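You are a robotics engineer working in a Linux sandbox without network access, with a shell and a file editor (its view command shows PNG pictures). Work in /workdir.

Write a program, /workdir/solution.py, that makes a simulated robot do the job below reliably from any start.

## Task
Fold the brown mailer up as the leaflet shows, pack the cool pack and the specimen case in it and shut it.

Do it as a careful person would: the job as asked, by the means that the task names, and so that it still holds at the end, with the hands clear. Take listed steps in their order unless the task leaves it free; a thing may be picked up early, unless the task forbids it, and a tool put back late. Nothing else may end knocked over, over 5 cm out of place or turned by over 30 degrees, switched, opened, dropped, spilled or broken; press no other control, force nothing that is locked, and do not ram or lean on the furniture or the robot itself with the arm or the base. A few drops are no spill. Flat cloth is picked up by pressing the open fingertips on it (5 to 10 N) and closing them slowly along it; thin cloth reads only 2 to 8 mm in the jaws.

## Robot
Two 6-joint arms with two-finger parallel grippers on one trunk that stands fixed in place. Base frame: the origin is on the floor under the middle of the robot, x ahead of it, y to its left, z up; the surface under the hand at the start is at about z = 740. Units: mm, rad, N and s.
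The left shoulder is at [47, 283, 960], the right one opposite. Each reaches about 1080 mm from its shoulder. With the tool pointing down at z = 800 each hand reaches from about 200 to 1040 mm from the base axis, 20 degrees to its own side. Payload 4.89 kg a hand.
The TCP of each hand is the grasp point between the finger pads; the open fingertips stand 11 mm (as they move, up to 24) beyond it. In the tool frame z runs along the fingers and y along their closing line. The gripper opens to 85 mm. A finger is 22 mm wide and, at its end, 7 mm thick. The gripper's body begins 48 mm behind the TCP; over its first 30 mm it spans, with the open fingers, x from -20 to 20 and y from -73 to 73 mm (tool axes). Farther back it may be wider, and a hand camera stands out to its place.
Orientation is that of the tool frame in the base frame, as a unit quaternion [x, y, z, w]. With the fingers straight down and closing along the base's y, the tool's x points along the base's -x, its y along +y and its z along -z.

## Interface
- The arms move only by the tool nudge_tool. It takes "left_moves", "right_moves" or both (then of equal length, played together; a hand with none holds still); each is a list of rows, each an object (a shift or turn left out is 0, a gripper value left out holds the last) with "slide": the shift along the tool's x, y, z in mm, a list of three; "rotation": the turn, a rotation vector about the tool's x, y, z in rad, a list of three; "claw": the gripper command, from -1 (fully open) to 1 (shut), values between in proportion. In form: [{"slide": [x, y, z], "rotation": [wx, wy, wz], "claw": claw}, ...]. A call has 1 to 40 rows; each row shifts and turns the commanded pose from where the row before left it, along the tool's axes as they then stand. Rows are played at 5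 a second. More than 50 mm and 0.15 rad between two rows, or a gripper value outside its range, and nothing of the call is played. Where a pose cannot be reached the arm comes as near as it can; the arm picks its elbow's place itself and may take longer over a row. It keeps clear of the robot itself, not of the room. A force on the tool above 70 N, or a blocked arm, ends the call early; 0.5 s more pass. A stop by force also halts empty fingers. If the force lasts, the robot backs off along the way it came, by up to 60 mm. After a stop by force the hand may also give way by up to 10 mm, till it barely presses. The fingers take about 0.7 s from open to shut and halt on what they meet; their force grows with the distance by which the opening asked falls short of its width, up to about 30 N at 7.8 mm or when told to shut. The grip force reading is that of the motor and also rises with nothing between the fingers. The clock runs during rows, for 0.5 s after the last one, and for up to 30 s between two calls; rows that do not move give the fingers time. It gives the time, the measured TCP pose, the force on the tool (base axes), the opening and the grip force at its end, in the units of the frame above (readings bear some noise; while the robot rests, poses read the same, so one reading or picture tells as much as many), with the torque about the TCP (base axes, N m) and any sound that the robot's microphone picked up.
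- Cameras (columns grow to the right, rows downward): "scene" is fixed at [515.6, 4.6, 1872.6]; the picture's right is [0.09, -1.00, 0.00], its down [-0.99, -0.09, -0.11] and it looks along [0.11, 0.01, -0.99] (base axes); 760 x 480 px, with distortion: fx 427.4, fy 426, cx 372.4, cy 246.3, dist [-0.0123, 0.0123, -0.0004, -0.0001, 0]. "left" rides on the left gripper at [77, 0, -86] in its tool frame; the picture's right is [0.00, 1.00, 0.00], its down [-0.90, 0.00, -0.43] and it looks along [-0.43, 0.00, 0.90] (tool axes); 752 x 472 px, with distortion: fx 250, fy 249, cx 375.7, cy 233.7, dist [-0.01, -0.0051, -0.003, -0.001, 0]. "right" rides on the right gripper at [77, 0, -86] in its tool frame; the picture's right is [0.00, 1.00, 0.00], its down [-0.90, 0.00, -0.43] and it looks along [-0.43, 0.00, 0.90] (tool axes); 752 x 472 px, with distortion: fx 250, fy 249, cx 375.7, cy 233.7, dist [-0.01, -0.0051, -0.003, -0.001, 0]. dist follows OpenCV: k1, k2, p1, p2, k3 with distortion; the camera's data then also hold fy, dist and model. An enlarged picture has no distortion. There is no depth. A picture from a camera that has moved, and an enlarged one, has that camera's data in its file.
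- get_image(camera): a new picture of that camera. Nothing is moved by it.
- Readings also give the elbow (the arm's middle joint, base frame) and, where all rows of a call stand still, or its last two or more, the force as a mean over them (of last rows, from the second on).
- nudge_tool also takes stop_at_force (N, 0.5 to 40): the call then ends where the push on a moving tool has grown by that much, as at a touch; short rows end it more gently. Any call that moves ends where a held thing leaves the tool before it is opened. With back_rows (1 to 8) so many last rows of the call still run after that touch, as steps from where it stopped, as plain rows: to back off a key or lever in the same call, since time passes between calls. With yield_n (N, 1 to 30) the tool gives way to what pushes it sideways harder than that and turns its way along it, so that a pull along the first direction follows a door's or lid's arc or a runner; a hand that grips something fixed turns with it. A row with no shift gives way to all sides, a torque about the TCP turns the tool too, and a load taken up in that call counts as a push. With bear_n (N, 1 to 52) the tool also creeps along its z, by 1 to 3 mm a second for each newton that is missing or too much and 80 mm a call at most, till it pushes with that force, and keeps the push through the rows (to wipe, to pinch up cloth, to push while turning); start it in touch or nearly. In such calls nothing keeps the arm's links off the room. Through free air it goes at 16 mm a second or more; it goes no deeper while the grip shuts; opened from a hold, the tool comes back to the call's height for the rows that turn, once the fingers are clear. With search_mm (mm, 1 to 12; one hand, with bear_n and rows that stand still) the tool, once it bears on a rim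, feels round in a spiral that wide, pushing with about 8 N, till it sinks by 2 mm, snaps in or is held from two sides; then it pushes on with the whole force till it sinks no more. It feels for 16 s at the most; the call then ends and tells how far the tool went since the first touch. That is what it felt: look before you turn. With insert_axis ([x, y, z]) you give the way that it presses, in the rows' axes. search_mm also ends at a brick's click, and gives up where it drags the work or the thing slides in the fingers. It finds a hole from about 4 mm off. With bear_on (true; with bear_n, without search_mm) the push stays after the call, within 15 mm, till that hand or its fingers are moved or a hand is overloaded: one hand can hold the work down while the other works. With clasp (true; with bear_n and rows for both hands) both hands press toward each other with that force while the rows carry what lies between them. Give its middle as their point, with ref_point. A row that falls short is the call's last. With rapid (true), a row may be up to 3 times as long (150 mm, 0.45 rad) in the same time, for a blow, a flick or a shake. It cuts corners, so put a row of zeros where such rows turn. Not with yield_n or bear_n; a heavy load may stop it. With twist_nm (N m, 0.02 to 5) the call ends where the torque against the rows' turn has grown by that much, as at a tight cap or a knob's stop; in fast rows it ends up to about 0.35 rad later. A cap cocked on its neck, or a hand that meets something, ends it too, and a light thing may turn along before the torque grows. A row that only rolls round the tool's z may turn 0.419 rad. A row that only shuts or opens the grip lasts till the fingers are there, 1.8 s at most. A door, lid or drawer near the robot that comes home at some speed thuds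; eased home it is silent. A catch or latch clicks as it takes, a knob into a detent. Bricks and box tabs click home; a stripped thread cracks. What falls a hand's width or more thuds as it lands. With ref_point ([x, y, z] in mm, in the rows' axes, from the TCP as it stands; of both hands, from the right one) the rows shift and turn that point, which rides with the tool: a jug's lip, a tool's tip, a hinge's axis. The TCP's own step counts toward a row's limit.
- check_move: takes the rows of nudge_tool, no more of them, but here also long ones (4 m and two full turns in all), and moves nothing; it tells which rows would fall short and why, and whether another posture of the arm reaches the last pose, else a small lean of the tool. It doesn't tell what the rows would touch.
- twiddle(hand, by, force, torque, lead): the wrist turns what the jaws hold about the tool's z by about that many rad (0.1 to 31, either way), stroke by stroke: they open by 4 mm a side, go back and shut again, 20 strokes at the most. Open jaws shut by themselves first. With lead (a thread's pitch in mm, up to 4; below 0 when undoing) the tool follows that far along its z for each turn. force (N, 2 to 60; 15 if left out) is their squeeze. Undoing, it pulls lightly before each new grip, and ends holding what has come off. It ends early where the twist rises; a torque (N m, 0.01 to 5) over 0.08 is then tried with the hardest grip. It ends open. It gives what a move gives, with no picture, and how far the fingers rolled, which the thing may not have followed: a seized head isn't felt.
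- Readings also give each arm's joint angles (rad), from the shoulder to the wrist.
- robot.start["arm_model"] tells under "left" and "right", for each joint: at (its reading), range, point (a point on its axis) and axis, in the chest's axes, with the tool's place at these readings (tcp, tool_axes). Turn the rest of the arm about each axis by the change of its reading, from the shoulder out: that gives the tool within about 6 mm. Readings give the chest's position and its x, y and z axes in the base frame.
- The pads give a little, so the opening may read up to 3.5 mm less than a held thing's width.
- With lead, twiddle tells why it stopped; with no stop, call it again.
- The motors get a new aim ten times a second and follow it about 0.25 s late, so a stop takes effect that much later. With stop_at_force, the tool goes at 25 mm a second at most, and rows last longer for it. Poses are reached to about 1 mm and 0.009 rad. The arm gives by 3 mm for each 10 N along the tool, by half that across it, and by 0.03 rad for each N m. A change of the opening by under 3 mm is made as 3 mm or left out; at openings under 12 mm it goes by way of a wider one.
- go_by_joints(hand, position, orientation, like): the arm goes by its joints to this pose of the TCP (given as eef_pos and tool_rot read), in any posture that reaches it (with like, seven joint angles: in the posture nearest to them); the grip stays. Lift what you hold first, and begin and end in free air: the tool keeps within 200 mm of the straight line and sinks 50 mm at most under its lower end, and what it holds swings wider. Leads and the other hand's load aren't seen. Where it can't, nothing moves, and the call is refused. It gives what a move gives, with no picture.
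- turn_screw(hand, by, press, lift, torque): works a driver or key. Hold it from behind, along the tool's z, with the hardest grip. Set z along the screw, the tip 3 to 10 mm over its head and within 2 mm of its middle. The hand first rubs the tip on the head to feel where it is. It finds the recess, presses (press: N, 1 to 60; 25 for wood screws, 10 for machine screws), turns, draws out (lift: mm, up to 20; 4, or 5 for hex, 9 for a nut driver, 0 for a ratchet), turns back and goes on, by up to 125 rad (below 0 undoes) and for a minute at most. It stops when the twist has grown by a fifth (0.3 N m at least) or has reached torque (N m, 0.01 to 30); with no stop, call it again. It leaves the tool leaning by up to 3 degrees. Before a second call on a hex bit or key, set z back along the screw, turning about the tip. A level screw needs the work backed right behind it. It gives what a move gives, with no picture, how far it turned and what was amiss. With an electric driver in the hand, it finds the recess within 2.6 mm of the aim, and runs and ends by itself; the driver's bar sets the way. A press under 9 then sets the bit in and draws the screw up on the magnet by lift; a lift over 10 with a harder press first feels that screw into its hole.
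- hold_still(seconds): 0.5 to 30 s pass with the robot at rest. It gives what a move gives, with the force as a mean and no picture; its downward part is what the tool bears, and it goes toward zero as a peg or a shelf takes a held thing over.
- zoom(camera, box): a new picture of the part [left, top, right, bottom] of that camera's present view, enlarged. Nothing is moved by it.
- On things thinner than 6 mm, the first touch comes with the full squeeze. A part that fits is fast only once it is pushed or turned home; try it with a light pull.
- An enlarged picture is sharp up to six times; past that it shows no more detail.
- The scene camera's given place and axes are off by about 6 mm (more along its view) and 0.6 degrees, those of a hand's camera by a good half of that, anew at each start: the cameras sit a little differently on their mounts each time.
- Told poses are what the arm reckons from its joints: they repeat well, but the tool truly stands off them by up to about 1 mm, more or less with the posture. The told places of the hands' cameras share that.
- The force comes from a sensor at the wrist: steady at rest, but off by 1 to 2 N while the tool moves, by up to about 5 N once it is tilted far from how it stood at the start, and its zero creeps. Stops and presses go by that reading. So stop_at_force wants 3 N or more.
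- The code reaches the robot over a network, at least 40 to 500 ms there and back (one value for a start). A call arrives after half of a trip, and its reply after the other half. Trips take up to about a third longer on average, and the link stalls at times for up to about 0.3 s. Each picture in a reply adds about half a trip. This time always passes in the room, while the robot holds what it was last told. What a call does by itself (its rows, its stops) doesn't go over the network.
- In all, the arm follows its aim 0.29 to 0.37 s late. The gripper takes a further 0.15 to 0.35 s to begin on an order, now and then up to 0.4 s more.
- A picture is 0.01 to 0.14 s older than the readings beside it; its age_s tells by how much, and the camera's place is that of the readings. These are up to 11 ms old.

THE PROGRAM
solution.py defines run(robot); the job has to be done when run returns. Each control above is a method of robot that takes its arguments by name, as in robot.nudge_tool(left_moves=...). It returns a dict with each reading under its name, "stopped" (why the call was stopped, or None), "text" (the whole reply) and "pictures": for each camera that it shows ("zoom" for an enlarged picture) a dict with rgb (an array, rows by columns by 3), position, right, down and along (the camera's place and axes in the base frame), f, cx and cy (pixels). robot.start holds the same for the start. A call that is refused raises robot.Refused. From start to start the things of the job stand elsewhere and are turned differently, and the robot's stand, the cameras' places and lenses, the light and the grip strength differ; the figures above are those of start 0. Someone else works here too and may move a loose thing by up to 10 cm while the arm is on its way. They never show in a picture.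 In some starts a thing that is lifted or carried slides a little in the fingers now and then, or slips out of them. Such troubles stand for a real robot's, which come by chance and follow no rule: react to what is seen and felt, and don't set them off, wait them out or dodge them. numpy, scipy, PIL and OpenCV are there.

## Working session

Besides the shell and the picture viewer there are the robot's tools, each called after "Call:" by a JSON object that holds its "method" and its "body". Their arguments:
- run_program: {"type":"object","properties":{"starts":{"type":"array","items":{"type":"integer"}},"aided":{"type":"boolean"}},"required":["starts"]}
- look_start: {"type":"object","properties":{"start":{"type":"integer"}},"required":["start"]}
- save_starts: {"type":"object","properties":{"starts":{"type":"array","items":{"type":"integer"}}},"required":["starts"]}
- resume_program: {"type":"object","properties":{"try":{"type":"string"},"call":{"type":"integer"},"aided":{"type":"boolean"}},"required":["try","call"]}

Start 0 reads:
time_s: 0.0
left_eef_pos: [551.3, 238.9, 1065.2]
left_tool_rot: [0.001, 1.0, 0.0, 0.001]
left_force: [0.0, 0.0, 0.0]
left_moment: [0.0, 0.0, 0.0]
left_finger_gap: 85.1
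left_grasp_force: 0.1
left_joint angles: [0.094, 0.051, 0.0, 1.719, 1.772, 1.571, 0.093]
left_elbow: [81.0, 411.0, 1384.2]
right_eef_pos: [677.2, -265.6, 980.3]
right_tool_rot: [0.0, 1.0, 0.0, 0.0]
right_force: [0.0, 0.0, 0.0]
right_moment: [0.0, 0.0, 0.0]
right_finger_gap: 85.1
right_grasp_force: 0.2
right_joint angles: [0.033, 0.37, 0.0, 1.55, 1.92, 1.571, 0.033]
right_elbow: [213.1, -407.9, 1356.0]
chest position: [-0.0, 0.2, 960.2]
chest axes: [[1.0, -0.0002, 0.0], [0.0002, 1.0, 0.0], [0.0, 0.0, 1.0]]
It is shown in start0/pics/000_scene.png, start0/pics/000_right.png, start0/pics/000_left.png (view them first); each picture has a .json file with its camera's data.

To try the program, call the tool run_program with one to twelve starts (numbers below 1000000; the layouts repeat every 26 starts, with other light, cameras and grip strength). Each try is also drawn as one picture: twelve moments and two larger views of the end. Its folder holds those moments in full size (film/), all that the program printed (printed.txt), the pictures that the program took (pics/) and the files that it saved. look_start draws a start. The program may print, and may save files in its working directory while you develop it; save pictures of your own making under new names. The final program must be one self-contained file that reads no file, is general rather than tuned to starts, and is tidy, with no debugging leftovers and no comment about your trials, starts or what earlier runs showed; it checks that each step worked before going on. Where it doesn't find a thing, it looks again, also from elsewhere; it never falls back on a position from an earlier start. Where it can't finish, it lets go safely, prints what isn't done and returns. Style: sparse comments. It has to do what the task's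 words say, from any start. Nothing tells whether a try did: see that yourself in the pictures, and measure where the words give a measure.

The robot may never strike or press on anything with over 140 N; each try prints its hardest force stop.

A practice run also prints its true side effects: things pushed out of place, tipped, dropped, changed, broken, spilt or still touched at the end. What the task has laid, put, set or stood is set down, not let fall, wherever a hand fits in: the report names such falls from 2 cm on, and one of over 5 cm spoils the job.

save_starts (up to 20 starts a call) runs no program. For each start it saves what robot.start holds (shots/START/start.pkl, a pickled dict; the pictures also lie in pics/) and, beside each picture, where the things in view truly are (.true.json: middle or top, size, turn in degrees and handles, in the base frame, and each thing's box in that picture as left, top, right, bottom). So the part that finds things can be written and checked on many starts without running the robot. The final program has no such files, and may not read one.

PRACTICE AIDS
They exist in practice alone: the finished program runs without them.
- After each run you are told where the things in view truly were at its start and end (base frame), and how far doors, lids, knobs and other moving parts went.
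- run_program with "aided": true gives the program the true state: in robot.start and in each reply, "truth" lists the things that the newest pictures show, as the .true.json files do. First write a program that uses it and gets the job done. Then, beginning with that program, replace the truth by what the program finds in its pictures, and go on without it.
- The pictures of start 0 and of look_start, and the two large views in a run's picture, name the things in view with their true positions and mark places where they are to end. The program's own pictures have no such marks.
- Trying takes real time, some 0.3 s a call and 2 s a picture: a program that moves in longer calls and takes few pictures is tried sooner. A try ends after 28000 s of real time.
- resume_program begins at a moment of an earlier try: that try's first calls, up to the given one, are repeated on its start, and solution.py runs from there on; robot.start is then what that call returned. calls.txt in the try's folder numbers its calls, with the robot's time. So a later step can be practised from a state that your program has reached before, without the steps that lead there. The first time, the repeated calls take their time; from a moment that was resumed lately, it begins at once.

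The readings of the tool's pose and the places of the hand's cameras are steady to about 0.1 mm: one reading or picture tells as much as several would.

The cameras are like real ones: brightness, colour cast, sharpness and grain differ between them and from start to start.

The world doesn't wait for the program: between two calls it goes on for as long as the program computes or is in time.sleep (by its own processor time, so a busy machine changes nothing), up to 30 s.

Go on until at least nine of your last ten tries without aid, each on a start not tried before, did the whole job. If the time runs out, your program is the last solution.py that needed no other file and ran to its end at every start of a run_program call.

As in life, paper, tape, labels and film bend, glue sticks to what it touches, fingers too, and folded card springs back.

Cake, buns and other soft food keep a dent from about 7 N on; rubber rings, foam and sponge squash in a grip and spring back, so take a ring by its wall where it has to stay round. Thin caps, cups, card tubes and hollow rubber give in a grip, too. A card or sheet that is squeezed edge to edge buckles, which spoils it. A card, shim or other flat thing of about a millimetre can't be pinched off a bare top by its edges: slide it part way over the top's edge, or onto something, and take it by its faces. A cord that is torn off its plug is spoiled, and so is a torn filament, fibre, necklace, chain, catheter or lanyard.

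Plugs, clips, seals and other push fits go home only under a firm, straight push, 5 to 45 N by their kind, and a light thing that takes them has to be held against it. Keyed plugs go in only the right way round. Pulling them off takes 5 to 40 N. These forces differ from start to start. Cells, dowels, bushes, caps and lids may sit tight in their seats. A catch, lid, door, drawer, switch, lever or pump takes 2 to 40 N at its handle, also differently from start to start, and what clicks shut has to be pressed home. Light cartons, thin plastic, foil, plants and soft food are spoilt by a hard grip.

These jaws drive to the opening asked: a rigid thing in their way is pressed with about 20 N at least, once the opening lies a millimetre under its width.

```bash
cd /workdir; ls -laR . | head -60; cat start0/pics/*.json; nproc; free -g; python3 -V
```

```text
.:
total 16
drwxr-xr-x  4 agent agent 4096 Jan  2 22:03 .
drwxr-xr-x 22 root  root  4096 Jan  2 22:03 ..
drwxr-xr-x  2 agent agent 4096 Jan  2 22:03 pics
drwxr-xr-x  3 agent agent 4096 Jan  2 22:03 start0

./pics:
total 8
drwxr-xr-x 2 agent agent 4096 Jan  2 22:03 .
drwxr-xr-x 4 agent agent 4096 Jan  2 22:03 ..

./start0:
total 12
drwxr-xr-x 3 agent agent 4096 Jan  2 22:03 .
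drwxr-xr-x 4 agent agent 4096 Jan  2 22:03 ..
drwxr-xr-x 2 agent agent 4096 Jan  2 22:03 pics

./start0/pics:
total 1352
drwxr-xr-x 2 agent agent   4096 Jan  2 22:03 .
drwxr-xr-x 3 agent agent   4096 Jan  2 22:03 ..
-rw-r--r-- 1 agent agent    270 Jan  1  1970 000_left.json
-rw-r--r-- 1 agent agent 426955 Jan  1  1970 000_left.png
-rw-r--r-- 1 agent agent    271 Jan  1  1970 000_right.json
-rw-r--r-- 1 agent agent 431565 Jan  1  1970 000_right.png
-rw-r--r-- 1 agent agent    272 Jan  1  1970 000_scene.json
-rw-r--r-- 1 agent agent 495753 Jan  1  1970 000_scene.png
{"position": [474.1, 238.2, 1150.7], "right": [-0.0009, 1.0, 0.0001], "down": [0.9017, 0.0008, 0.4324], "along": [0.4324, 0.0004, -0.9017], "f": 250.0, "cx": 375.7, "cy": 233.7, "fy": 249.0, "dist": [-0.01, -0.0051, -0.003, -0.001, 0], "model": "radial", "age_s": 0.024}{"position": [600.4, -265.1, 1065.8], "right": [-0.0016, 1.0, 0.0005], "down": [0.9027, 0.0012, 0.4303], "along": [0.4303, 0.0011, -0.9026], "f": 250.0, "cx": 375.7, "cy": 233.7, "fy": 249.0, "dist": [-0.01, -0.0051, -0.003, -0.001, 0], "model": "radial", "age_s": 0.021}{"position": [515.6, 4.6, 1872.6], "right": [0.0861, -0.9963, 0.0], "down": [-0.99, -0.0855, -0.1125], "along": [0.1121, 0.0097, -0.9937], "f": 427.4, "cx": 372.4, "cy": 246.3, "fy": 426.0, "dist": [-0.0123, 0.0123, -0.0004, -0.0001, 0], "model": "radial", "age_s": 0.056}2
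               total        used        free      shared  buff/cache   available
Mem:               3           0           3           0           0           3
Swap:              0           0           0
Python 3.13.15
```

View /workdir/start0/pics/000_scene.png

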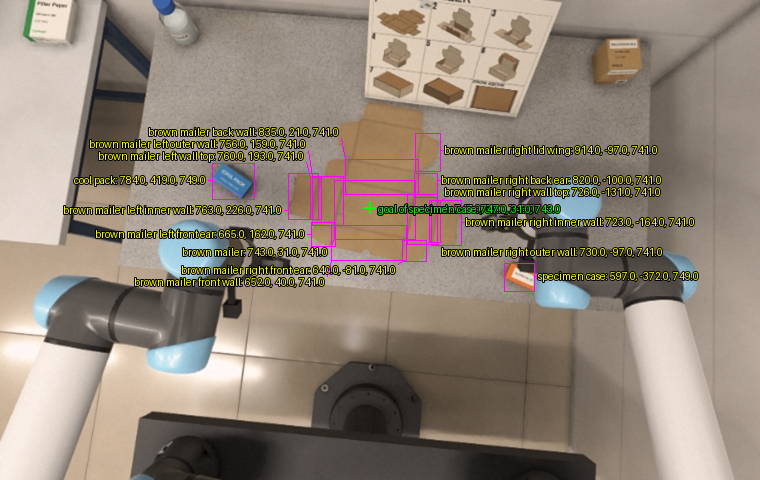

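View /workdir/start0/pics/000_left.png

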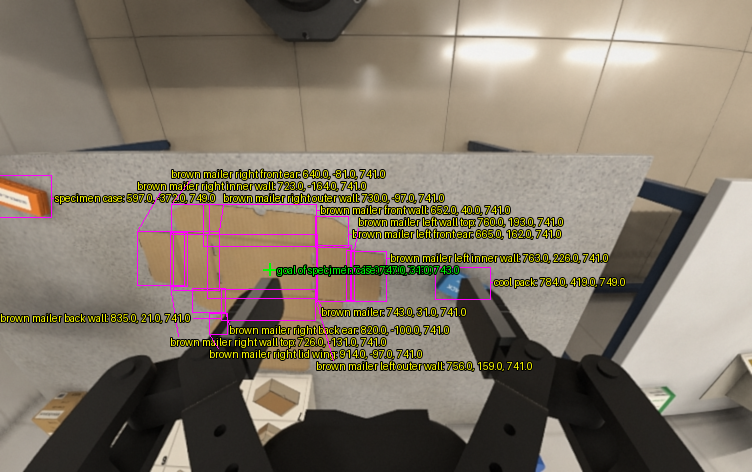

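View /workdir/start0/pics/000_right.png

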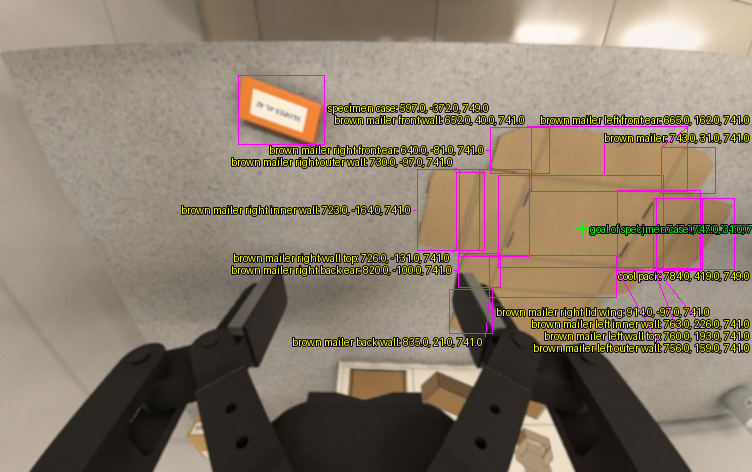

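Call:
{"method": "save_starts", "body": {"starts": [0,1,2,3,4,5,6,7,8,9,10,11,12,13,14,15,16,17,18,19]}}

```text
shots/0: start.pkl, pics/000_scene.true.json, pics/000_right.true.json, pics/000_left.true.json
shots/1: start.pkl, pics/000_scene.true.json, pics/000_right.true.json, pics/000_left.true.json
shots/2: start.pkl, pics/000_scene.true.json, pics/000_right.true.json, pics/000_left.true.json
shots/3: start.pkl, pics/000_scene.true.json, pics/000_right.true.json, pics/000_left.true.json
shots/4: start.pkl, pics/000_scene.true.json, pics/000_right.true.json, pics/000_left.true.json
shots/5: start.pkl, pics/000_scene.true.json, pics/000_right.true.json, pics/000_left.true.json
shots/6: start.pkl, pics/000_scene.true.json, pics/000_right.true.json, pics/000_left.true.json
shots/7: start.pkl, pics/000_scene.true.json, pics/000_right.true.json, pics/000_left.true.json
shots/8: start.pkl, pics/000_scene.true.json, pics/000_right.true.json, pics/000_left.true.json
shots/9: start.pkl, pics/000_scene.true.json, pics/000_right.true.json, pics/000_left.true.json
shots/10: start.pkl, pics/000_scene.true.json, pics/000_right.true.json, pics/000_left.true.json
shots/11: start.pkl, pics/000_scene.true.json, pics/000_right.true.json, pics/000_left.true.json
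shots/12: start.pkl, pics/000_scene.true.json, pics/000_right.true.json, pics/000_left.true.json
shots/13: start.pkl, pics/000_scene.true.json, pics/000_right.true.json, pics/000_left.true.json
shots/14: start.pkl, pics/000_scene.true.json, pics/000_right.true.json, pics/000_left.true.json
shots/15: start.pkl, pics/000_scene.true.json, pics/000_right.true.json, pics/000_left.true.json
shots/16: start.pkl, pics/000_scene.true.json, pics/000_right.true.json, pics/000_left.true.json
shots/17: start.pkl, pics/000_scene.true.json, pics/000_right.true.json, pics/000_left.true.json
shots/18: start.pkl, pics/000_scene.true.json, pics/000_right.true.json, pics/000_left.true.json
shots/19: start.pkl, pics/000_scene.true.json, pics/000_right.true.json, pics/000_left.true.json
```

```bash
cd /workdir; cat > solution.py <<'E'
import numpy as np
from PIL import Image
def run(robot):
    s=robot.start
    for k,v in s.items():
        if k!='pictures': print(k, v)
    r=robot.zoom(camera='scene', box=[355,0,570,130])
    r=robot.zoom(camera='scene', box=[360,0,460,62])
    r=robot.zoom(camera='scene', box=[460,0,560,62])
    r=robot.zoom(camera='scene', box=[360,55,460,117])
    r=robot.zoom(camera='scene', box=[440,55,540,117])
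    r=robot.zoom(camera='scene', box=[260,90,500,280])
    print(r)
E
```

```text
(no output)
```

Call:
{"method": "run_program", "body": {"starts": [0], "aided": true}}

```text
start 0: the program ran to its end; ended at 1 s after 6 calls; force stops 0; side effects: none; picture: runs/002_start0/film.png
truly, at the start (base frame, mm): brown mailer middle [743.0, 31.0, 741.0], turned -96.0 degrees; cool pack middle [784.0, 419.0, 749.0], turned -119.0 degrees; brown mailer inside top [747.0, 31.0, 743.0], turned -96.0 degrees; specimen case middle [597.0, -372.0, 749.0], turned -109.0 degrees; brown mailer right inner wall middle [723.0, -164.0, 741.0], turned to 0.0 degrees (shut 90.0, open 0.0); brown mailer right wall top middle [726.0, -131.0, 741.0], turned to 0.0 degrees (shut 90.0, open 0.0); brown mailer right outer wall middle [730.0, -97.0, 741.0], turned to 0.0 degrees (shut 90.0, open 0.0); brown mailer right front ear middle [640.0, -81.0, 741.0], turned to -0.0 degrees (shut 90.0, open 0.0); brown mailer right back ear middle [820.0, -100.0, 741.0], turned to 0.0 degrees (shut 90.0, open 0.0); brown mailer left front ear middle [665.0, 162.0, 741.0], turned to -0.0 degrees (shut 90.0, open 0.0); brown mailer right lid wing middle [914.0, -97.0, 741.0], turned to 0.0 degrees (shut 90.0, open 0.0); brown mailer left inner wall middle [763.0, 226.0, 741.0], turned to 0.0 degrees (shut 90.0, open 0.0); brown mailer left wall top middle [760.0, 193.0, 741.0], turned to 0.0 degrees (shut 90.0, open 0.0); brown mailer front wall middle [652.0, 40.0, 741.0], turned to 0.0 degrees (shut 90.0, open 0.0); brown mailer left outer wall middle [756.0, 159.0, 741.0], turned to 0.0 degrees (shut 90.0, open 0.0); brown mailer back wall middle [835.0, 21.0, 741.0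], turned to -0.0 degrees (shut 90.0, open 0.0)
truly, at the end (base frame, mm): brown mailer middle [743.0, 31.0, 741.0], turned -96.0 degrees; cool pack middle [784.0, 419.0, 749.0], turned -119.0 degrees; brown mailer inside top [747.0, 31.0, 743.0], turned -96.0 degrees; specimen case middle [597.0, -372.0, 749.0], turned -109.0 degrees; brown mailer right inner wall middle [723.0, -164.0, 741.0], turned to 0.0 degrees (shut 90.0, open 0.0); brown mailer right wall top middle [726.0, -131.0, 741.0], turned to 0.0 degrees (shut 90.0, open 0.0); brown mailer right outer wall middle [730.0, -97.0, 741.0], turned to 0.0 degrees (shut 90.0, open 0.0); brown mailer right front ear middle [640.0, -81.0, 741.0], turned to -0.0 degrees (shut 90.0, open 0.0); brown mailer right back ear middle [820.0, -100.0, 741.0], turned to 0.0 degrees (shut 90.0, open 0.0); brown mailer left front ear middle [665.0, 162.0, 741.0], turned to -0.0 degrees (shut 90.0, open 0.0); brown mailer right lid wing middle [914.0, -97.0, 741.0], turned to 0.0 degrees (shut 90.0, open 0.0); brown mailer left inner wall middle [763.0, 226.0, 741.0], turned to 0.0 degrees (shut 90.0, open 0.0); brown mailer left wall top middle [760.0, 193.0, 741.0], turned to 0.0 degrees (shut 90.0, open 0.0); brown mailer front wall middle [652.0, 40.0, 741.0], turned to 0.0 degrees (shut 90.0, open 0.0); brown mailer left outer wall middle [756.0, 159.0, 741.0], turned to 0.0 degrees (shut 90.0, open 0.0); brown mailer back wall middle [835.0, 21.0, 741.0], turned to -0.0 degrees (shut 90.0, open 0.0)
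truly, parts that move: brown mailer right inner wall turns from 90 (shut) to 0 (open) degrees: 0 at the start, 0 to 0 on the way, 0 at the end; brown mailer right wall top turns from 90 (shut) to 0 (open) degrees: 0 at the start, 0 to 0 on the way, 0 at the end; brown mailer right outer wall turns from 90 (shut) to 0 (open) degrees: 0 at the start, 0 to 0 on the way, 0 at the end; brown mailer right front ear turns from 90 (shut) to 0 (open) degrees: -0 at the start, -0 to -0 on the way, -0 at the end; brown mailer right back ear turns from 90 (shut) to 0 (open) degrees: 0 at the start, 0 to 0 on the way, 0 at the end; brown mailer left front ear turns from 90 (shut) to 0 (open) degrees: -0 at the start, -0 to -0 on the way, -0 at the end; brown mailer right lid wing turns from 90 (shut) to 0 (open) degrees: 0 at the start, 0 to 0 on the way, 0 at the end; brown mailer left inner wall turns from 90 (shut) to 0 (open) degrees: 0 at the start, 0 to 0 on the way, 0 at the end
{'name': 'brown mailer right lid wing', 'centre': [914.0, -97.0, 741.0], 'handles': [[925.0, -120.0, 741.0]], 'moves': 'turns', 'axis': [-0.99, 0.1, 0.0], 'pivot': [914.0, -74.0, 741.0], 'now': 0.0, 'shut_open': [90.0, 0.0]}, {'name': 'brown mailer left inner wall', 'centre': [763.0, 226.0, 741.0], 'handles': [[766.0, 248.0, 741.0]], 'moves': 'turns', 'axis': [0.99, -0.1, 0.0], 'pivot': [760.0, 196.0, 741.0], 'now': 0.0, 'shut_open': [90.0, 0.0]}, {'name': 'brown mailer left wall top', 'centre': [760.0, 193.0, 741.0], 'moves': 'turns', 'axis': [0.99, -0.1, 0.0], 'pivot': [759.0, 189.0, 741.0], 'now': 0.0, 'shut_open': [90.0, 0.0]}, {'name': 'brown mailer front wall', 'centre': [652.0, 40.0, 741.0], 'moves': 'turns', 'axis': [0.1, 0.99, 0.0], 'pivot': [682.0, 37.0, 741.0], 'now': 0.0, 'shut_open': [90.0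, 0.0]}, {'name': 'brown mailer left outer wall', 'centre': [756.0, 159.0, 741.0], 'moves': 'turns', 'axis': [0.99, -0.1, 0.0], 'pivot': [753.0, 129.0, 741.0], 'now': 0.0, 'shut_open': [90.0, 0.0]}, {'name': 'brown mailer back wall', 'centre': [835.0, 21.0, 741.0], 'moves': 'turns', 'axis': [-0.1, -0.99, 0.0], 'pivot': [804.0, 25.0, 741.0], 'now': -0.0, 'shut_open': [90.0, 0.0]}], 'pictures': {'zoom': {'position': array([ 515.6,    4.6, 1872.6]), 'right': array([ 0.0861, -0.9963,  0.    ]), 'down': array([-0.99  , -0.0855, -0.1125]), 'along': array([ 0.1121,  0.0097, -0.9937]), 'f': 1072.2, 'cx': 360.7, 'cy': 393.9, 'age_s': 0.061, 'rgb': array([[[143, 131, 123],
        [146, 136, 127],
        [149, 139, 130],
        ...,
        [130, 120, 110],
        [127, 116, 107],
        [127, 115, 108]],

       [[154, 142, 133],
        [155, 143, 134],
        [153, 142, 133],
        ...,
        [127, 116, 107],
        [125, 114, 104],
        [126, 115, 107]],

       [[151, 139, 130],
        [156, 144, 135],
        [160, 149, 138],
        ...,
        [125, 115, 105],
        [123, 113, 104],
        [123, 112, 105]],

       ...,

       [[140, 127, 118],
        [140, 127, 117],
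        [140, 128, 118],
        ...,
        [225, 209, 194],
        [209, 195, 185],
        [165, 154, 146]],

       [[139, 127, 116],
        [138, 126, 115],
        [139, 127, 116],
        ...,
        [187, 174, 166],
        [164, 153, 151],
        [115, 107, 110]],

       [[136, 125, 115],
        [139, 128, 118],
        [140, 128, 117],
        ...,
        [116, 106, 104],
        [128, 119, 124],
        [133, 128, 136]]], shape=(479, 760, 3), dtype=uint8)}}}
```

```bash
cd /workdir; ls -R runs | head -60; cat runs/002_start0/printed.txt | cut -c1-6000 | head -40; cat shots/0/pics/000_scene.true.json
```

```text
runs:
002_start0

runs/002_start0:
calls.txt
film
film.png
pics
printed.txt
solution.py

runs/002_start0/film:
00_0s.png
01_0s.png
02_0s.png
03_0s.png
04_0s.png
05_0s.png
06_1s.png
07_1s.png
08_1s.png
09_1s.png
10_1s.png
11_1s.png

runs/002_start0/pics:
000_left.json
000_left.png
000_right.json
000_right.png
000_scene.json
000_scene.png
001_zoom.json
001_zoom.png
002_zoom.json
002_zoom.png
003_zoom.json
003_zoom.png
004_zoom.json
004_zoom.png
005_zoom.json
005_zoom.png
006_zoom.json
006_zoom.png
stopped None
text time_s: 0.0
left_eef_pos: [551.3, 238.9, 1065.2]
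left_tool_rot: [0.001, 1.0, 0.0, 0.001]
left_force: [0.0, 0.0, 0.0]
left_moment: [0.0, 0.0, 0.0]
left_finger_gap: 85.1
left_grasp_force: 0.1
left_joint angles: [0.094, 0.051, 0.0, 1.719, 1.772, 1.571, 0.093]
left_elbow: [81.0, 411.0, 1384.2]
right_eef_pos: [677.2, -265.6, 980.3]
right_tool_rot: [0.0, 1.0, 0.0, 0.0]
right_force: [0.0, 0.0, 0.0]
right_moment: [0.0, 0.0, 0.0]
right_finger_gap: 85.1
right_grasp_force: 0.2
right_joint angles: [0.033, 0.37, 0.0, 1.55, 1.92, 1.571, 0.033]
right_elbow: [213.1, -407.9, 1356.0]
chest position: [-0.0, 0.2, 960.2]
chest axes: [[1.0, -0.0002, 0.0], [0.0002, 1.0, 0.0], [0.0, 0.0, 1.0]]
time_s 0.0
left_eef_pos [551.3, 238.9, 1065.2]
left_tool_rot [0.001, 1.0, 0.0, 0.001]
left_force [0.0, 0.0, 0.0]
left_moment [0.0, 0.0, 0.0]
left_finger_gap 85.1
left_grasp_force 0.1
left_joint angles [0.094, 0.051, 0.0, 1.719, 1.772, 1.571, 0.093]
left_elbow [81.0, 411.0, 1384.2]
right_eef_pos [677.2, -265.6, 980.3]
right_tool_rot [0.0, 1.0, 0.0, 0.0]
right_force [0.0, 0.0, 0.0]
right_moment [0.0, 0.0, 0.0]
right_finger_gap 85.1
right_grasp_force 0.2
right_joint angles [0.033, 0.37, 0.0, 1.55, 1.92, 1.571, 0.033]
right_elbow [213.1, -407.9, 1356.0]
chest position [-0.0, 0.2, 960.2]
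chest axes [[1.0, -0.0002, 0.0], [0.0002, 1.0, 0.0], [0.0, 0.0, 1.0]]
truth [{'name': 'brown mailer', 'centre': [743.0, 31.0, 741.0], 'size': [196.0, 123.0, 3.0], 'yaw': -96.0, 'tilt': 0, 'foot_top_z': [740.0, 743.0]}, {'name': 'cool pack', 'centre': [784.0, 419.0, 749.0], 'size': [100.0, 52.0, 18.0], 'yaw': -119.0, 'tilt': 0, 'foot_top_z': [740.0, 758.0]}, {'name': 'brown mailer inside', 'top': [747.0, 31.0, 743.0], 'size': [152.0, 96.0], 'yaw': -96.0}, {'name': 'specimen case', 'centre': [597.0, -372.0, 749.0], 'size': [88.0, 44.0, 18.0], 'yaw': -109.0, 'tilt': 0, 'foot_top_z': [740.0, 758.0]}, {'name': 'brown mailer right inner wall', 'centre': [723.0, -164.0, 741.0], 'handles': [[720.0, -186.0, 741.0]], 'moves': 'turns', 'axis': [-0.99, 0.1, 0.0], 'pivot': [726.0, -134.0, 741.0], 'now': 0.0, 'shut_open': [90.0, 0.0]}, {'name': 'brown mailer right wall top', 'centre': [726.0, -131.0, 741.0], 'moves': 'turns', 'axis': [-0.99, 0.1, 0.0], 'pivot': [726.0, -127.0, 741.0], 'now': 0.0, 'shut_open': [90.0, 0.0]}, {'name': 'brown mailer right outer wall', 'centre': [730.0, -97.0, 741.0], 'moves': 'turns', 'axis': [-0.99, 0.1, 0.0], 'pivot': [733.0, -67.0, 741.0], 'now': 0.0, 'shut_open': [90.0, 0.0]}, {'name': 'brown mailer right front ear', 'centre': [640.0, -81.0, 741.0], 'handles': [[642.0, -104.0, 741.0]], 'moves': 'turns', 'axis': [-0.99, 0.1, 0.0], 'pivot': [641.0, -54.0, 741.0], 'now': -0.0, 'shut_open': [90.0, 0.0]}, {'name': 'brown mailer right back ear', 'centre': [820.0, -100.0, 741.0], 'handles': [[814.0, -122.0, 741.0]], 'moves': 'turns', 'axis': [-0.99, 0.1, 0.0], 'pivot': [825.0, -73.0, 741.0], 'now': 0.0, 'shut_open': [90.0, 0.0]}, {'name': 'brown mailer left front ear', 'centre': [665.0, 162.0, 741.0], 'handles': [[672.0, 184.0, 741.0]], 'moves': 'turns', 'axis':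 [0.99, -0.1, 0.0], 'pivot': [660.0, 135.0, 741.0], 'now': -0.0, 'shut_open': [90.0, 0.0]}, {'name': 'brown mailer right lid wing', 'centre': [914.0, -97.0, 741.0], 'handles': [[925.0, -120.0, 741.0]], 'moves': 'turns', 'axis': [-0.99, 0.1, 0.0], 'pivot': [914.0, -74.0, 741.0], 'now': 0.0, 'shut_open': [90.0, 0.0]}, {'name': 'brown mailer left inner wall', 'centre': [763.0, 226.0, 741.0], 'handles': [[766.0, 248.0, 741.0]], 'moves': 'turns', 'axis': [0.99, -0.1, 0.0], 'pivot': [760.0, 196.0, 741.0], 'now': 0.0, 'shut_open': [90.0, 0.0]}, {'name': 'brown mailer left wall top', 'centre': [760.0, 193.0, 741.0], 'moves': 'turns', 'axis': [0.99, -0.1, 0.0], 'pivot': [759.0, 189.0, 741.0], 'now': 0.0, 'shut_open': [90.0, 0.0]}, {'name': 'brown mailer front wall', 'centre': [652.0, 40.0, 741.0], 'moves': 'turns', 'axis': [0.1, 0.99, 0.0], 'pivot': [682.0, 37.0, 741.0], 'now': 0.0, 'shut_open': [90.0, 0.0]}, {'name': 'brown mailer left outer wall', 'centre': [756.0, 159.0, 741.0], 'moves': 'turns', 'axis': [0.99, -0.1, 0.0], 'pivot': [753.0, 129.0, 741.0], 'now': 0.0, 'shut_open': [90.0, 0.0]}, {'name': 'brown mailer back wall', 'centre': [835.0, 21.0, 741.0], 'moves': 'turns', 'axis': [-0.1, -0.99, 0.0], 'pivot': [804.0, 25.0, 741.0], 'now': -0.0, 'shut_open': [90.0, 0.0]}]
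{"time_s": 0.0, "things": [{"name": "brown mailer", "centre": [743.0, 31.0, 741.0], "size": [196.0, 123.0, 3.0], "yaw": -96.0, "tilt": 0, "foot_top_z": [740.0, 743.0], "box": [334, 180, 415, 239]}, {"name": "cool pack", "centre": [784.0, 419.0, 749.0], "size": [100.0, 52.0, 18.0], "yaw": -119.0, "tilt": 0, "foot_top_z": [740.0, 758.0], "box": [212, 163, 254, 199]}, {"name": "brown mailer inside", "top": [747.0, 31.0, 743.0], "size": [152.0, 96.0], "yaw": -96.0}, {"name": "specimen case", "centre": [597.0, -372.0, 749.0], "size": [88.0, 44.0, 18.0], "yaw": -109.0, "tilt": 0, "foot_top_z": [740.0, 758.0], "box": [504, 263, 534, 291]}, {"name": "brown mailer right inner wall", "centre": [723.0, -164.0, 741.0], "handles": [[720.0, -186.0, 741.0]], "moves": "turns", "axis": [-0.99, 0.1, 0.0], "pivot": [726.0, -134.0, 741.0], "now": 0.0, "shut_open": [90.0, 0.0], "box": [431, 200, 461, 245]}, {"name": "brown mailer right wall top", "centre": [726.0, -131.0, 741.0], "moves": "turns", "axis": [-0.99, 0.1, 0.0], "pivot": [726.0, -127.0, 741.0], "now": 0.0, "shut_open": [90.0, 0.0], "box": [429, 200, 440, 242]}, {"name": "brown mailer right outer wall", "centre": [730.0, -97.0, 741.0], "moves": "turns", "axis": [-0.99, 0.1, 0.0], "pivot": [733.0, -67.0, 741.0], "now": 0.0, "shut_open": [90.0, 0.0], "box": [407, 194, 437, 244]}, {"name": "brown mailer right front ear", "centre": [640.0, -81.0, 741.0], "handles": [[642.0, -104.0, 741.0]], "moves": "turns", "axis": [-0.99, 0.1, 0.0], "pivot": [641.0, -54.0, 741.0], "now": -0.0, "shut_open": [90.0, 0.0], "box": [402, 240, 426, 261]}, {"name": "brown mailer right back ear", "centre": [820.0, -100.0, 741.0], "handles": [[814.0, -122.0, 741.0]], "moves": "turns", "axis": [-0.99, 0.1, 0.0], "pivot": [825.0, -73.0, 741.0], "now": 0.0, "shut_open":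 [90.0, 0.0], "box": [414, 173, 437, 197]}, {"name": "brown mailer left front ear", "centre": [665.0, 162.0, 741.0], "handles": [[672.0, 184.0, 741.0]], "moves": "turns", "axis": [0.99, -0.1, 0.0], "pivot": [660.0, 135.0, 741.0], "now": -0.0, "shut_open": [90.0, 0.0], "box": [311, 222, 335, 246]}, {"name": "brown mailer right lid wing", "centre": [914.0, -97.0, 741.0], "handles": [[925.0, -120.0, 741.0]], "moves": "turns", "axis": [-0.99, 0.1, 0.0], "pivot": [914.0, -74.0, 741.0], "now": 0.0, "shut_open": [90.0, 0.0], "box": [415, 133, 440, 171]}, {"name": "brown mailer left inner wall", "centre": [763.0, 226.0, 741.0], "handles": [[766.0, 248.0, 741.0]], "moves": "turns", "axis": [0.99, -0.1, 0.0], "pivot": [760.0, 196.0, 741.0], "now": 0.0, "shut_open": [90.0, 0.0], "box": [288, 173, 318, 219]}, {"name": "brown mailer left wall top", "centre": [760.0, 193.0, 741.0], "moves": "turns", "axis": [0.99, -0.1, 0.0], "pivot": [759.0, 189.0, 741.0], "now": 0.0, "shut_open": [90.0, 0.0], "box": [310, 177, 321, 219]}, {"name": "brown mailer front wall", "centre": [652.0, 40.0, 741.0], "moves": "turns", "axis": [0.1, 0.99, 0.0], "pivot": [682.0, 37.0, 741.0], "now": 0.0, "shut_open": [90.0, 0.0], "box": [331, 225, 406, 260]}, {"name": "brown mailer left outer wall", "centre": [756.0, 159.0, 741.0], "moves": "turns", "axis": [0.99, -0.1, 0.0], "pivot": [753.0, 129.0, 741.0], "now": 0.0, "shut_open": [90.0, 0.0], "box": [312, 176, 343, 225]}, {"name": "brown mailer back wall", "centre": [835.0, 21.0, 741.0], "moves": "turns", "axis": [-0.1, -0.99, 0.0], "pivot": [804.0, 25.0, 741.0], "now": -0.0, "shut_open": [90.0, 0.0], "box": [345, 159, 418, 194]}]}
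```

View /workdir/runs/002_start0/pics/001_zoom.png

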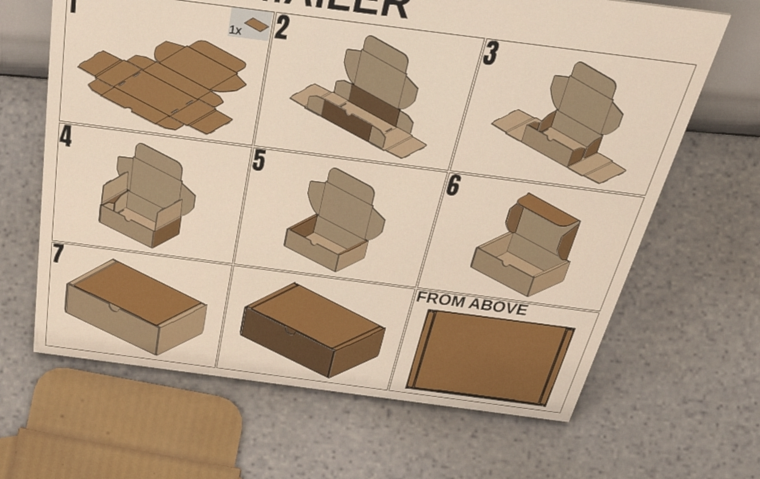

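View /workdir/runs/002_start0/pics/006_zoom.png

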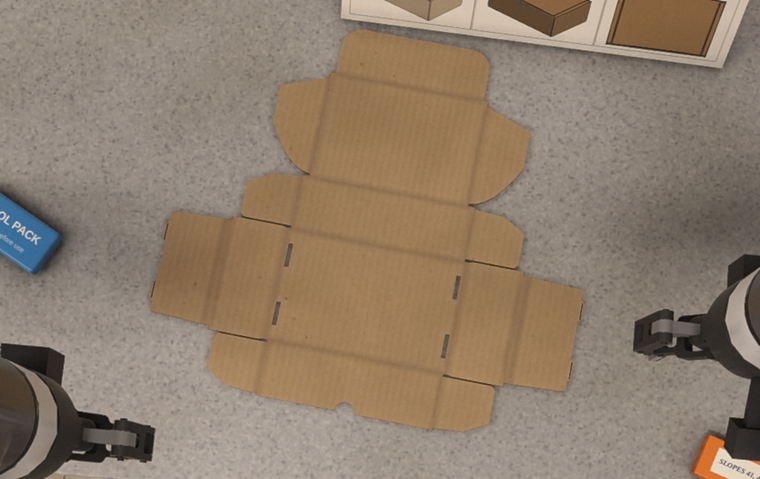

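View /workdir/runs/002_start0/film.png

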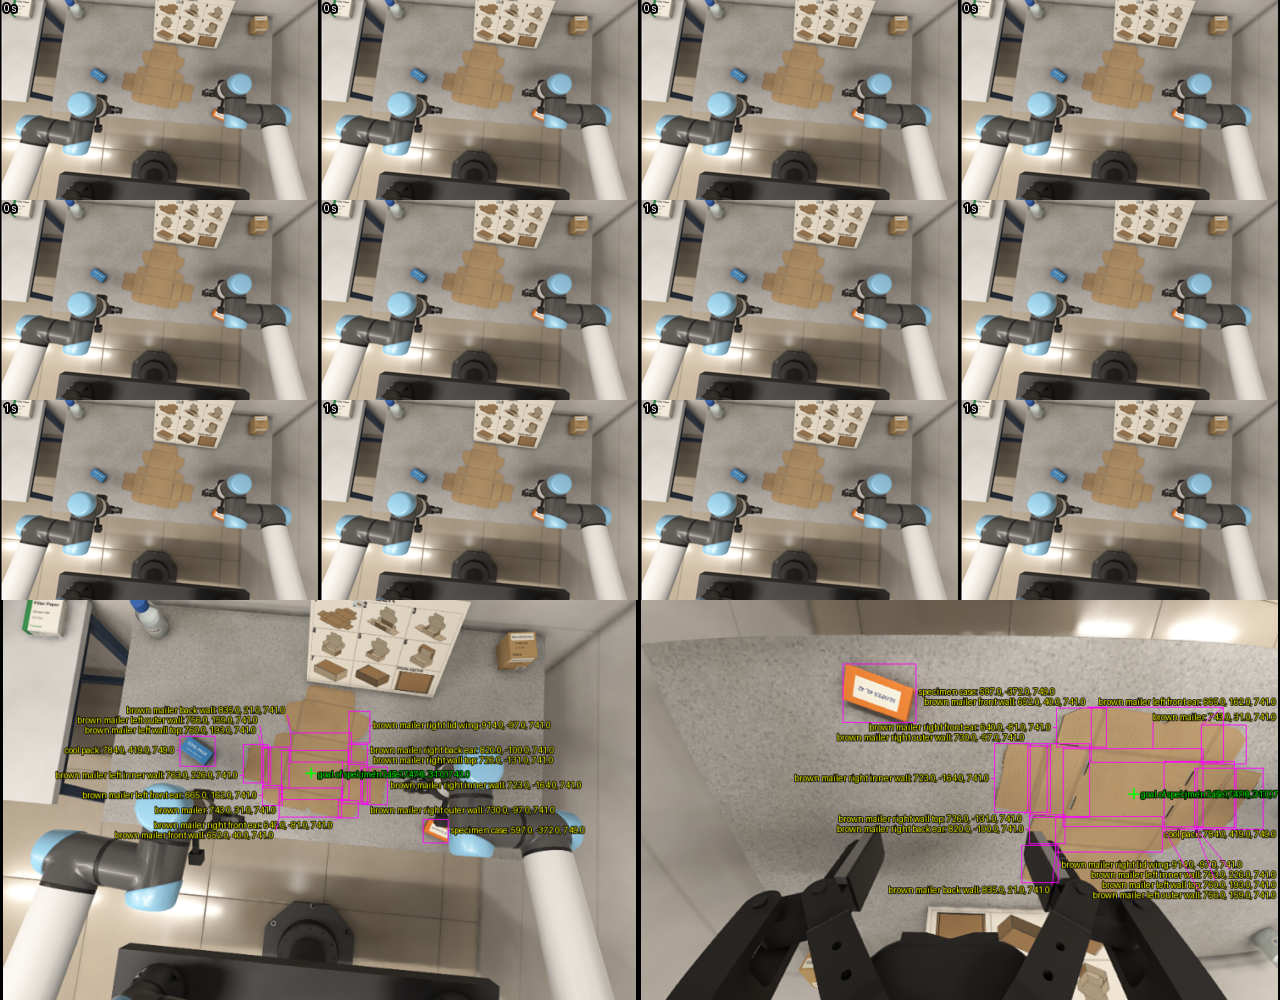

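```bash
cd /workdir; python3 -c "
from PIL import Image
ims=[Image.open(f'runs/002_start0/pics/00{i}_zoom.png') for i in (2,3,4,5)]
print([i.size for i in ims])
W=Image.new('RGB',(1520,950))
for k,i in enumerate(ims): W.paste(i,((k%2)*760,(k//2)*475))
W.save('/tmp/a.png')
W=Image.new('RGB',(1900,960))
for k in range(20):
    W.paste(Image.open(f'shots/{k}/pics/000_scene.png').resize((380,240)),((k%5)*380,(k//5)*240))
W.save('/tmp/b.png')
"; sed -n '41,60p' runs/002_start0/printed.txt | cut -c1-3000 | head -5; python3 -c "
import pickle,json
s=pickle.load(open('shots/0/start.pkl','rb'))
print(s.keys()); print(s['arm_model'])
for k in range(20):
    t=json.load(open(f'shots/{k}/pics/000_scene.true.json'))['things']
    print(k,[(x['name'],x.get('centre'),x['size'],x['yaw']) for x in t if 'size' in x and 'inside' not in x['name']], len(t))
"
```

```text
[(760, 479), (760, 479), (760, 479), (760, 479)]
arm_model {'left': {'at': [0.0939, 0.05027, 0.0, 1.71932, 1.77186, 1.57045, 0.0932], 'range': [[-2.96706, 2.96706], [-1.65806, 1.95477], [0.0, 0.0], [0.03491, 2.86234], [-1.15192, 4.76475], [-2.96706, 2.96706], [-3.05433, 3.05433]], 'point': [[60.0, 420.0, 0.0], [47.1, 282.6, 0.0], [47.1, 282.6, 0.0], [80.6, 411.0, 424.5], [463.2, 375.0, 347.0], [451.3, 248.5, 347.0], [551.1, 239.1, 247.2]], 'axis': [[0.0, 0.0, -1.0], [0.0938, 0.9956, 0.0], [0.0, 0.0, 0.0], [0.0938, 0.9956, 0.0], [-0.0938, -0.9956, 0.0], [0.9956, -0.0938, 0.0021], [-0.0021, 0.0005, 1.0]], 'slides': [False, False, False, False, False, False, False], 'tcp': [551.4, 239.0, 105.2], 'tool_axes': [[-1.0, 0.0008, -0.0021], [0.0008, 1.0, -0.0005], [0.0021, -0.0005, -1.0]]}, 'right': {'at': [0.03316, 0.36966, 0.0, 1.5495, 1.91934, 1.5708, 0.03334], 'range': [[-2.96706, 2.96706], [-1.65806, 1.95477], [0.0, 0.0], [0.03491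, 2.86234], [-1.15192, 4.76475], [-2.96706, 2.96706], [-3.05433, 3.05433]], 'point': [[60.0, -420.0, 0.0], [55.4, -282.1, 0.0], [55.4, -282.1, 0.0], [213.2, -407.9, 396.3], [581.5, -395.7, 262.4], [577.3, -268.8, 262.4], [677.2, -265.4, 162.5]], 'axis': [[0.0, 0.0, 1.0], [-0.0332, 0.9994, 0.0], [0.0, 0.0, 0.0], [-0.0332, 0.9994, 0.0], [0.0332, -0.9994, 0.0], [-0.9995, -0.0332, -0.0001], [0.0001, 0.0, -1.0]], 'slides': [False, False, False, False, False, False, False], 'tcp': [677.2, -265.4, 20.4], 'tool_axes': [[-1.0, 0.0001, -0.0001], [0.0001, 1.0, 0.0], [0.0001, 0.0, -1.0]]}}
{'stopped': None, 'text': '2.51 times; it has an f, cx and cy of its own', '2.51 times; it has an f, cx and cy of its own': '', 'truth': [{'name': 'brown mailer', 'centre': [743.0, 31.0, 741.0], 'size': [196.0, 123.0, 3.0], 'yaw': -96.0, 'tilt': 0, 'foot_top_z': [740.0, 743.0]}, {'name': 'cool pack', 'centre': [784.0, 419.0, 749.0], 'size': [100.0, 52.0, 18.0], 'yaw': -119.0, 'tilt': 0, 'foot_top_z': [740.0, 758.0]}, {'name': 'brown mailer inside', 'top': [747.0, 31.0, 743.0], 'size': [152.0, 96.0], 'yaw': -96.0}, {'name': 'specimen case', 'centre': [597.0, -372.0, 749.0], 'size': [88.0, 44.0, 18.0], 'yaw': -109.0, 'tilt': 0, 'foot_top_z': [740.0, 758.0]}, {'name': 'brown mailer right inner wall', 'centre': [723.0, -164.0, 741.0], 'handles': [[720.0, -186.0, 741.0]], 'moves': 'turns', 'axis': [-0.99, 0.1, 0.0], 'pivot': [726.0, -134.0, 741.0], 'now': 0.0, 'shut_open': [90.0, 0.0]}, {'name': 'brown mailer right wall top', 'centre': [726.0, -131.0, 741.0], 'moves': 'turns', 'axis': [-0.99, 0.1, 0.0], 'pivot': [726.0, -127.0, 741.0], 'now': 0.0, 'shut_open': [90.0, 0.0]}, {'name': 'brown mailer right outer wall', 'centre': [730.0, -97.0, 741.0], 'moves': 'turns', 'axis': [-0.99, 0.1, 0.0], 'pivot': [733.0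, -67.0, 741.0], 'now': 0.0, 'shut_open': [90.0, 0.0]}, {'name': 'brown mailer right front ear', 'centre': [640.0, -81.0, 741.0], 'handles': [[642.0, -104.0, 741.0]], 'moves': 'turns', 'axis': [-0.99, 0.1, 0.0], 'pivot': [641.0, -54.0, 741.0], 'now': -0.0, 'shut_open': [90.0, 0.0]}, {'name': 'brown mailer right back ear', 'centre': [820.0, -100.0, 741.0], 'handles': [[814.0, -122.0, 741.0]], 'moves': 'turns', 'axis': [-0.99, 0.1, 0.0], 'pivot': [825.0, -73.0, 741.0], 'now': 0.0, 'shut_open': [90.0, 0.0]}, {'name': 'brown mailer left front ear', 'centre': [665.0, 162.0, 741.0], 'handles': [[672.0, 184.0, 741.0]], 'moves': 'turns', 'axis': [0.99, -0.1, 0.0], 'pivot': [660.0, 135.0, 741.0], 'now': -0.0, 'shut_open': [90.0, 0.0]}, {'name': 'brown mailer right lid wing', 'centre': [914.0, -97.0, 741.0], 'handles': [[925.0, -120.0, 741.0]], 'moves': 'turns', 'axis': [-0.99, 0.1, 0.0], 'pivot': [914.0, -74.0, 741.0], 'now': 0.0, 'shut_open': [90.0, 0.0]}, {'name': 'brown mailer left inner wall', 'centre': [763.0, 226.0, 741.0], 'handles': [[766.0, 248.0, 741.0]], 'moves': 'turns', 'axis': [0.99, -0.1, 0.0], 'pivot': [760.0, 196.0, 741.0], 'now': 0.0, 'shut_open': [90.0, 0.0]}, {'name': 'brown mailer left wall top', 'centre': [760.0, 193.0, 741.0], 'moves': 'turns', 'axis': [0.99, -0.1, 0.0], 'pivot': [759.0, 189.0, 741.0], 'now': 0.0, 'shut_open': [90.0, 0.0]}, {'name': 'brown mailer front wall', 'centre': [652.0, 40.0, 741.0], 'moves': 'turns', 'axis': [0.1, 0.99, 0.0], 'pivot': [682.0, 37.0, 741.0], 'now': 0.0, 'shut_open': [90.0, 0.0]}, {'name': 'brown mailer left outer wall', 'centre': [756.0, 159.0, 741.0], 'moves': 'turns', 'axis': [0.99, -0.1, 0.0], 'pivot': [753.0, 129.0, 741.0], 'now': 0.0, 'shut_open': [90.0, 0.0]}, {'name': 'brown mailer back wa
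        [146, 136, 127],
        [149, 139, 130],
        ...,
dict_keys(['stopped', 'text', 'time_s', 'left_eef_pos', 'left_tool_rot', 'left_force', 'left_moment', 'left_finger_gap', 'left_grasp_force', 'left_joint angles', 'left_elbow', 'right_eef_pos', 'right_tool_rot', 'right_force', 'right_moment', 'right_finger_gap', 'right_grasp_force', 'right_joint angles', 'right_elbow', 'chest position', 'chest axes', 'pictures', 'arm_model'])
{'left': {'at': [0.0939, 0.05027, 0.0, 1.71932, 1.77186, 1.57045, 0.0932], 'range': [[-2.96706, 2.96706], [-1.65806, 1.95477], [0.0, 0.0], [0.03491, 2.86234], [-1.15192, 4.76475], [-2.96706, 2.96706], [-3.05433, 3.05433]], 'point': [[60.0, 420.0, 0.0], [47.1, 282.6, 0.0], [47.1, 282.6, 0.0], [80.6, 411.0, 424.5], [463.2, 375.0, 347.0], [451.3, 248.5, 347.0], [551.1, 239.1, 247.2]], 'axis': [[0.0, 0.0, -1.0], [0.0938, 0.9956, 0.0], [0.0, 0.0, 0.0], [0.0938, 0.9956, 0.0], [-0.0938, -0.9956, 0.0], [0.9956, -0.0938, 0.0021], [-0.0021, 0.0005, 1.0]], 'slides': [False, False, False, False, False, False, False], 'tcp': [551.4, 239.0, 105.2], 'tool_axes': [[-1.0, 0.0008, -0.0021], [0.0008, 1.0, -0.0005], [0.0021, -0.0005, -1.0]]}, 'right': {'at': [0.03316, 0.36966, 0.0, 1.5495, 1.91934, 1.5708, 0.03334], 'range': [[-2.96706, 2.96706], [-1.65806, 1.95477], [0.0, 0.0], [0.03491, 2.86234], [-1.15192, 4.76475], [-2.96706, 2.96706], [-3.05433, 3.05433]], 'point': [[60.0, -420.0, 0.0], [55.4, -282.1, 0.0], [55.4, -282.1, 0.0], [213.2, -407.9, 396.3], [581.5, -395.7, 262.4], [577.3, -268.8, 262.4], [677.2, -265.4, 162.5]], 'axis': [[0.0, 0.0, 1.0], [-0.0332, 0.9994, 0.0], [0.0, 0.0, 0.0], [-0.0332, 0.9994, 0.0], [0.0332, -0.9994, 0.0], [-0.9995, -0.0332, -0.0001], [0.0001, 0.0, -1.0]], 'slides': [False, False, False, False, False, False, False], 'tcp':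 [677.2, -265.4, 20.4], 'tool_axes': [[-1.0, 0.0001, -0.0001], [0.0001, 1.0, 0.0], [0.0001, 0.0, -1.0]]}}
0 [('brown mailer', [743.0, 31.0, 741.0], [196.0, 123.0, 3.0], -96.0), ('cool pack', [784.0, 419.0, 749.0], [100.0, 52.0, 18.0], -119.0), ('specimen case', [597.0, -372.0, 749.0], [88.0, 44.0, 18.0], -109.0)] 16
1 [('brown mailer', [755.0, -152.0, 741.0], [196.0, 123.0, 3.0], -82.0), ('cool pack', [678.0, 265.0, 749.0], [100.0, 52.0, 18.0], -48.0), ('specimen case', [848.0, -451.0, 749.0], [88.0, 44.0, 18.0], 129.0)] 14
2 [('brown mailer', [646.0, -74.0, 741.0], [196.0, 123.0, 3.0], -97.0), ('cool pack', [779.0, 266.0, 749.0], [100.0, 52.0, 18.0], -133.0), ('specimen case', [857.0, -325.0, 749.0], [88.0, 44.0, 18.0], 19.0)] 16
3 [('brown mailer', [731.0, 100.0, 741.0], [196.0, 123.0, 3.0], -122.0), ('cool pack', [624.0, 386.0, 749.0], [100.0, 52.0, 18.0], -21.0), ('specimen case', [721.0, -169.0, 749.0], [88.0, 44.0, 18.0], -55.0)] 16
4 [('brown mailer', [642.0, 21.0, 741.0], [196.0, 123.0, 3.0], -110.0), ('cool pack', [803.0, 251.0, 749.0], [100.0, 52.0, 18.0], 126.0), ('specimen case', [757.0, -357.0, 749.0], [88.0, 44.0, 18.0], 49.0)] 16
5 [('brown mailer', [774.0, -14.0, 741.0], [196.0, 123.0, 3.0], -167.0), ('cool pack', [739.0, 275.0, 749.0], [100.0, 52.0, 18.0], -42.0), ('specimen case', [817.0, -422.0, 749.0], [88.0, 44.0, 18.0], 47.0)] 16
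6 [('brown mailer', [814.0, -95.0, 741.0], [196.0, 123.0, 3.0], 152.0), ('cool pack', [770.0, 295.0, 749.0], [100.0, 52.0, 18.0], 41.0), ('specimen case', [861.0, -498.0, 749.0], [88.0, 44.0, 18.0], 49.0)] 4
7 [('brown mailer', [698.0, -195.0, 741.0], [196.0, 123.0, 3.0], 115.0), ('cool pack', [745.0, 175.0, 749.0], [100.0, 52.0, 18.0], -68.0), ('specimen case', [626.0, -496.0, 749.0], [88.0, 44.0, 18.0], 85.0)] 16
8 [('brown mailer', [787.0, 37.0, 741.0], [196.0, 123.0, 3.0], 16.0), ('cool pack', [789.0, 413.0, 749.0], [100.0, 52.0, 18.0], 41.0), ('specimen case', [823.0, -297.0, 749.0], [88.0, 44.0, 18.0], 20.0)] 16
9 [('brown mailer', [824.0, 46.0, 741.0], [196.0, 123.0, 3.0], 137.0), ('cool pack', [763.0, 299.0, 749.0], [100.0, 52.0, 18.0], 179.0), ('specimen case', [865.0, -287.0, 749.0], [88.0, 44.0, 18.0], 14.0)] 16
10 [('brown mailer', [656.0, 47.0, 741.0], [196.0, 123.0, 3.0], -54.0), ('cool pack', [765.0, 372.0, 749.0], [100.0, 52.0, 18.0], -121.0), ('specimen case', [634.0, -235.0, 749.0], [88.0, 44.0, 18.0], -120.0)] 16
11 [('brown mailer', [768.0, 20.0, 741.0], [196.0, 123.0, 3.0], 87.0), ('cool pack', [805.0, 382.0, 749.0], [100.0, 52.0, 18.0], 36.0), ('specimen case', [616.0, -274.0, 749.0], [88.0, 44.0, 18.0], 56.0)] 16
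12 [('brown mailer', [768.0, 9.0, 741.0], [196.0, 123.0, 3.0], 102.0), ('cool pack', [720.0, 485.0, 749.0], [100.0, 52.0, 18.0], 40.0), ('specimen case', [813.0, -314.0, 749.0], [88.0, 44.0, 18.0], -56.0)] 16
13 [('brown mailer', [724.0, 113.0, 741.0], [196.0, 123.0, 3.0], -141.0), ('cool pack', [735.0, 380.0, 749.0], [100.0, 52.0, 18.0], 16.0), ('specimen case', [664.0, -262.0, 749.0], [88.0, 44.0, 18.0], 123.0)] 16
14 [('brown mailer', [673.0, 175.0, 741.0], [196.0, 123.0, 3.0], 153.0), ('cool pack', [840.0, 448.0, 749.0], [100.0, 52.0, 18.0], -73.0), ('specimen case', [777.0, -227.0, 749.0], [88.0, 44.0, 18.0], -118.0)] 16
15 [('brown mailer', [787.0, -191.0, 741.0], [196.0, 123.0, 3.0], -14.0), ('cool pack', [725.0, 203.0, 749.0], [100.0, 52.0, 18.0], -24.0), ('specimen case', [712.0, -389.0, 749.0], [88.0, 44.0, 18.0], 166.0)] 15
16 [('brown mailer', [716.0, -39.0, 741.0], [196.0, 123.0, 3.0], -63.0), ('cool pack', [616.0, 333.0, 749.0], [100.0, 52.0, 18.0], -48.0), ('specimen case', [726.0, -484.0, 749.0], [88.0, 44.0, 18.0], -103.0)] 16
17 [('brown mailer', [702.0, 129.0, 741.0], [196.0, 123.0, 3.0], -113.0), ('cool pack', [615.0, 495.0, 749.0], [100.0, 52.0, 18.0], -76.0), ('specimen case', [691.0, -221.0, 749.0], [88.0, 44.0, 18.0], 58.0)] 16
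18 [('brown mailer', [721.0, 37.0, 741.0], [196.0, 123.0, 3.0], -118.0), ('cool pack', [700.0, 385.0, 749.0], [100.0, 52.0, 18.0], 19.0), ('specimen case', [814.0, -377.0, 749.0], [88.0, 44.0, 18.0], -41.0)] 15
19 [('brown mailer', [760.0, 24.0, 741.0], [196.0, 123.0, 3.0], -156.0), ('cool pack', [725.0, 294.0, 749.0], [100.0, 52.0, 18.0], 66.0), ('specimen case', [740.0, -354.0, 749.0], [88.0, 44.0, 18.0], -55.0)] 15
```

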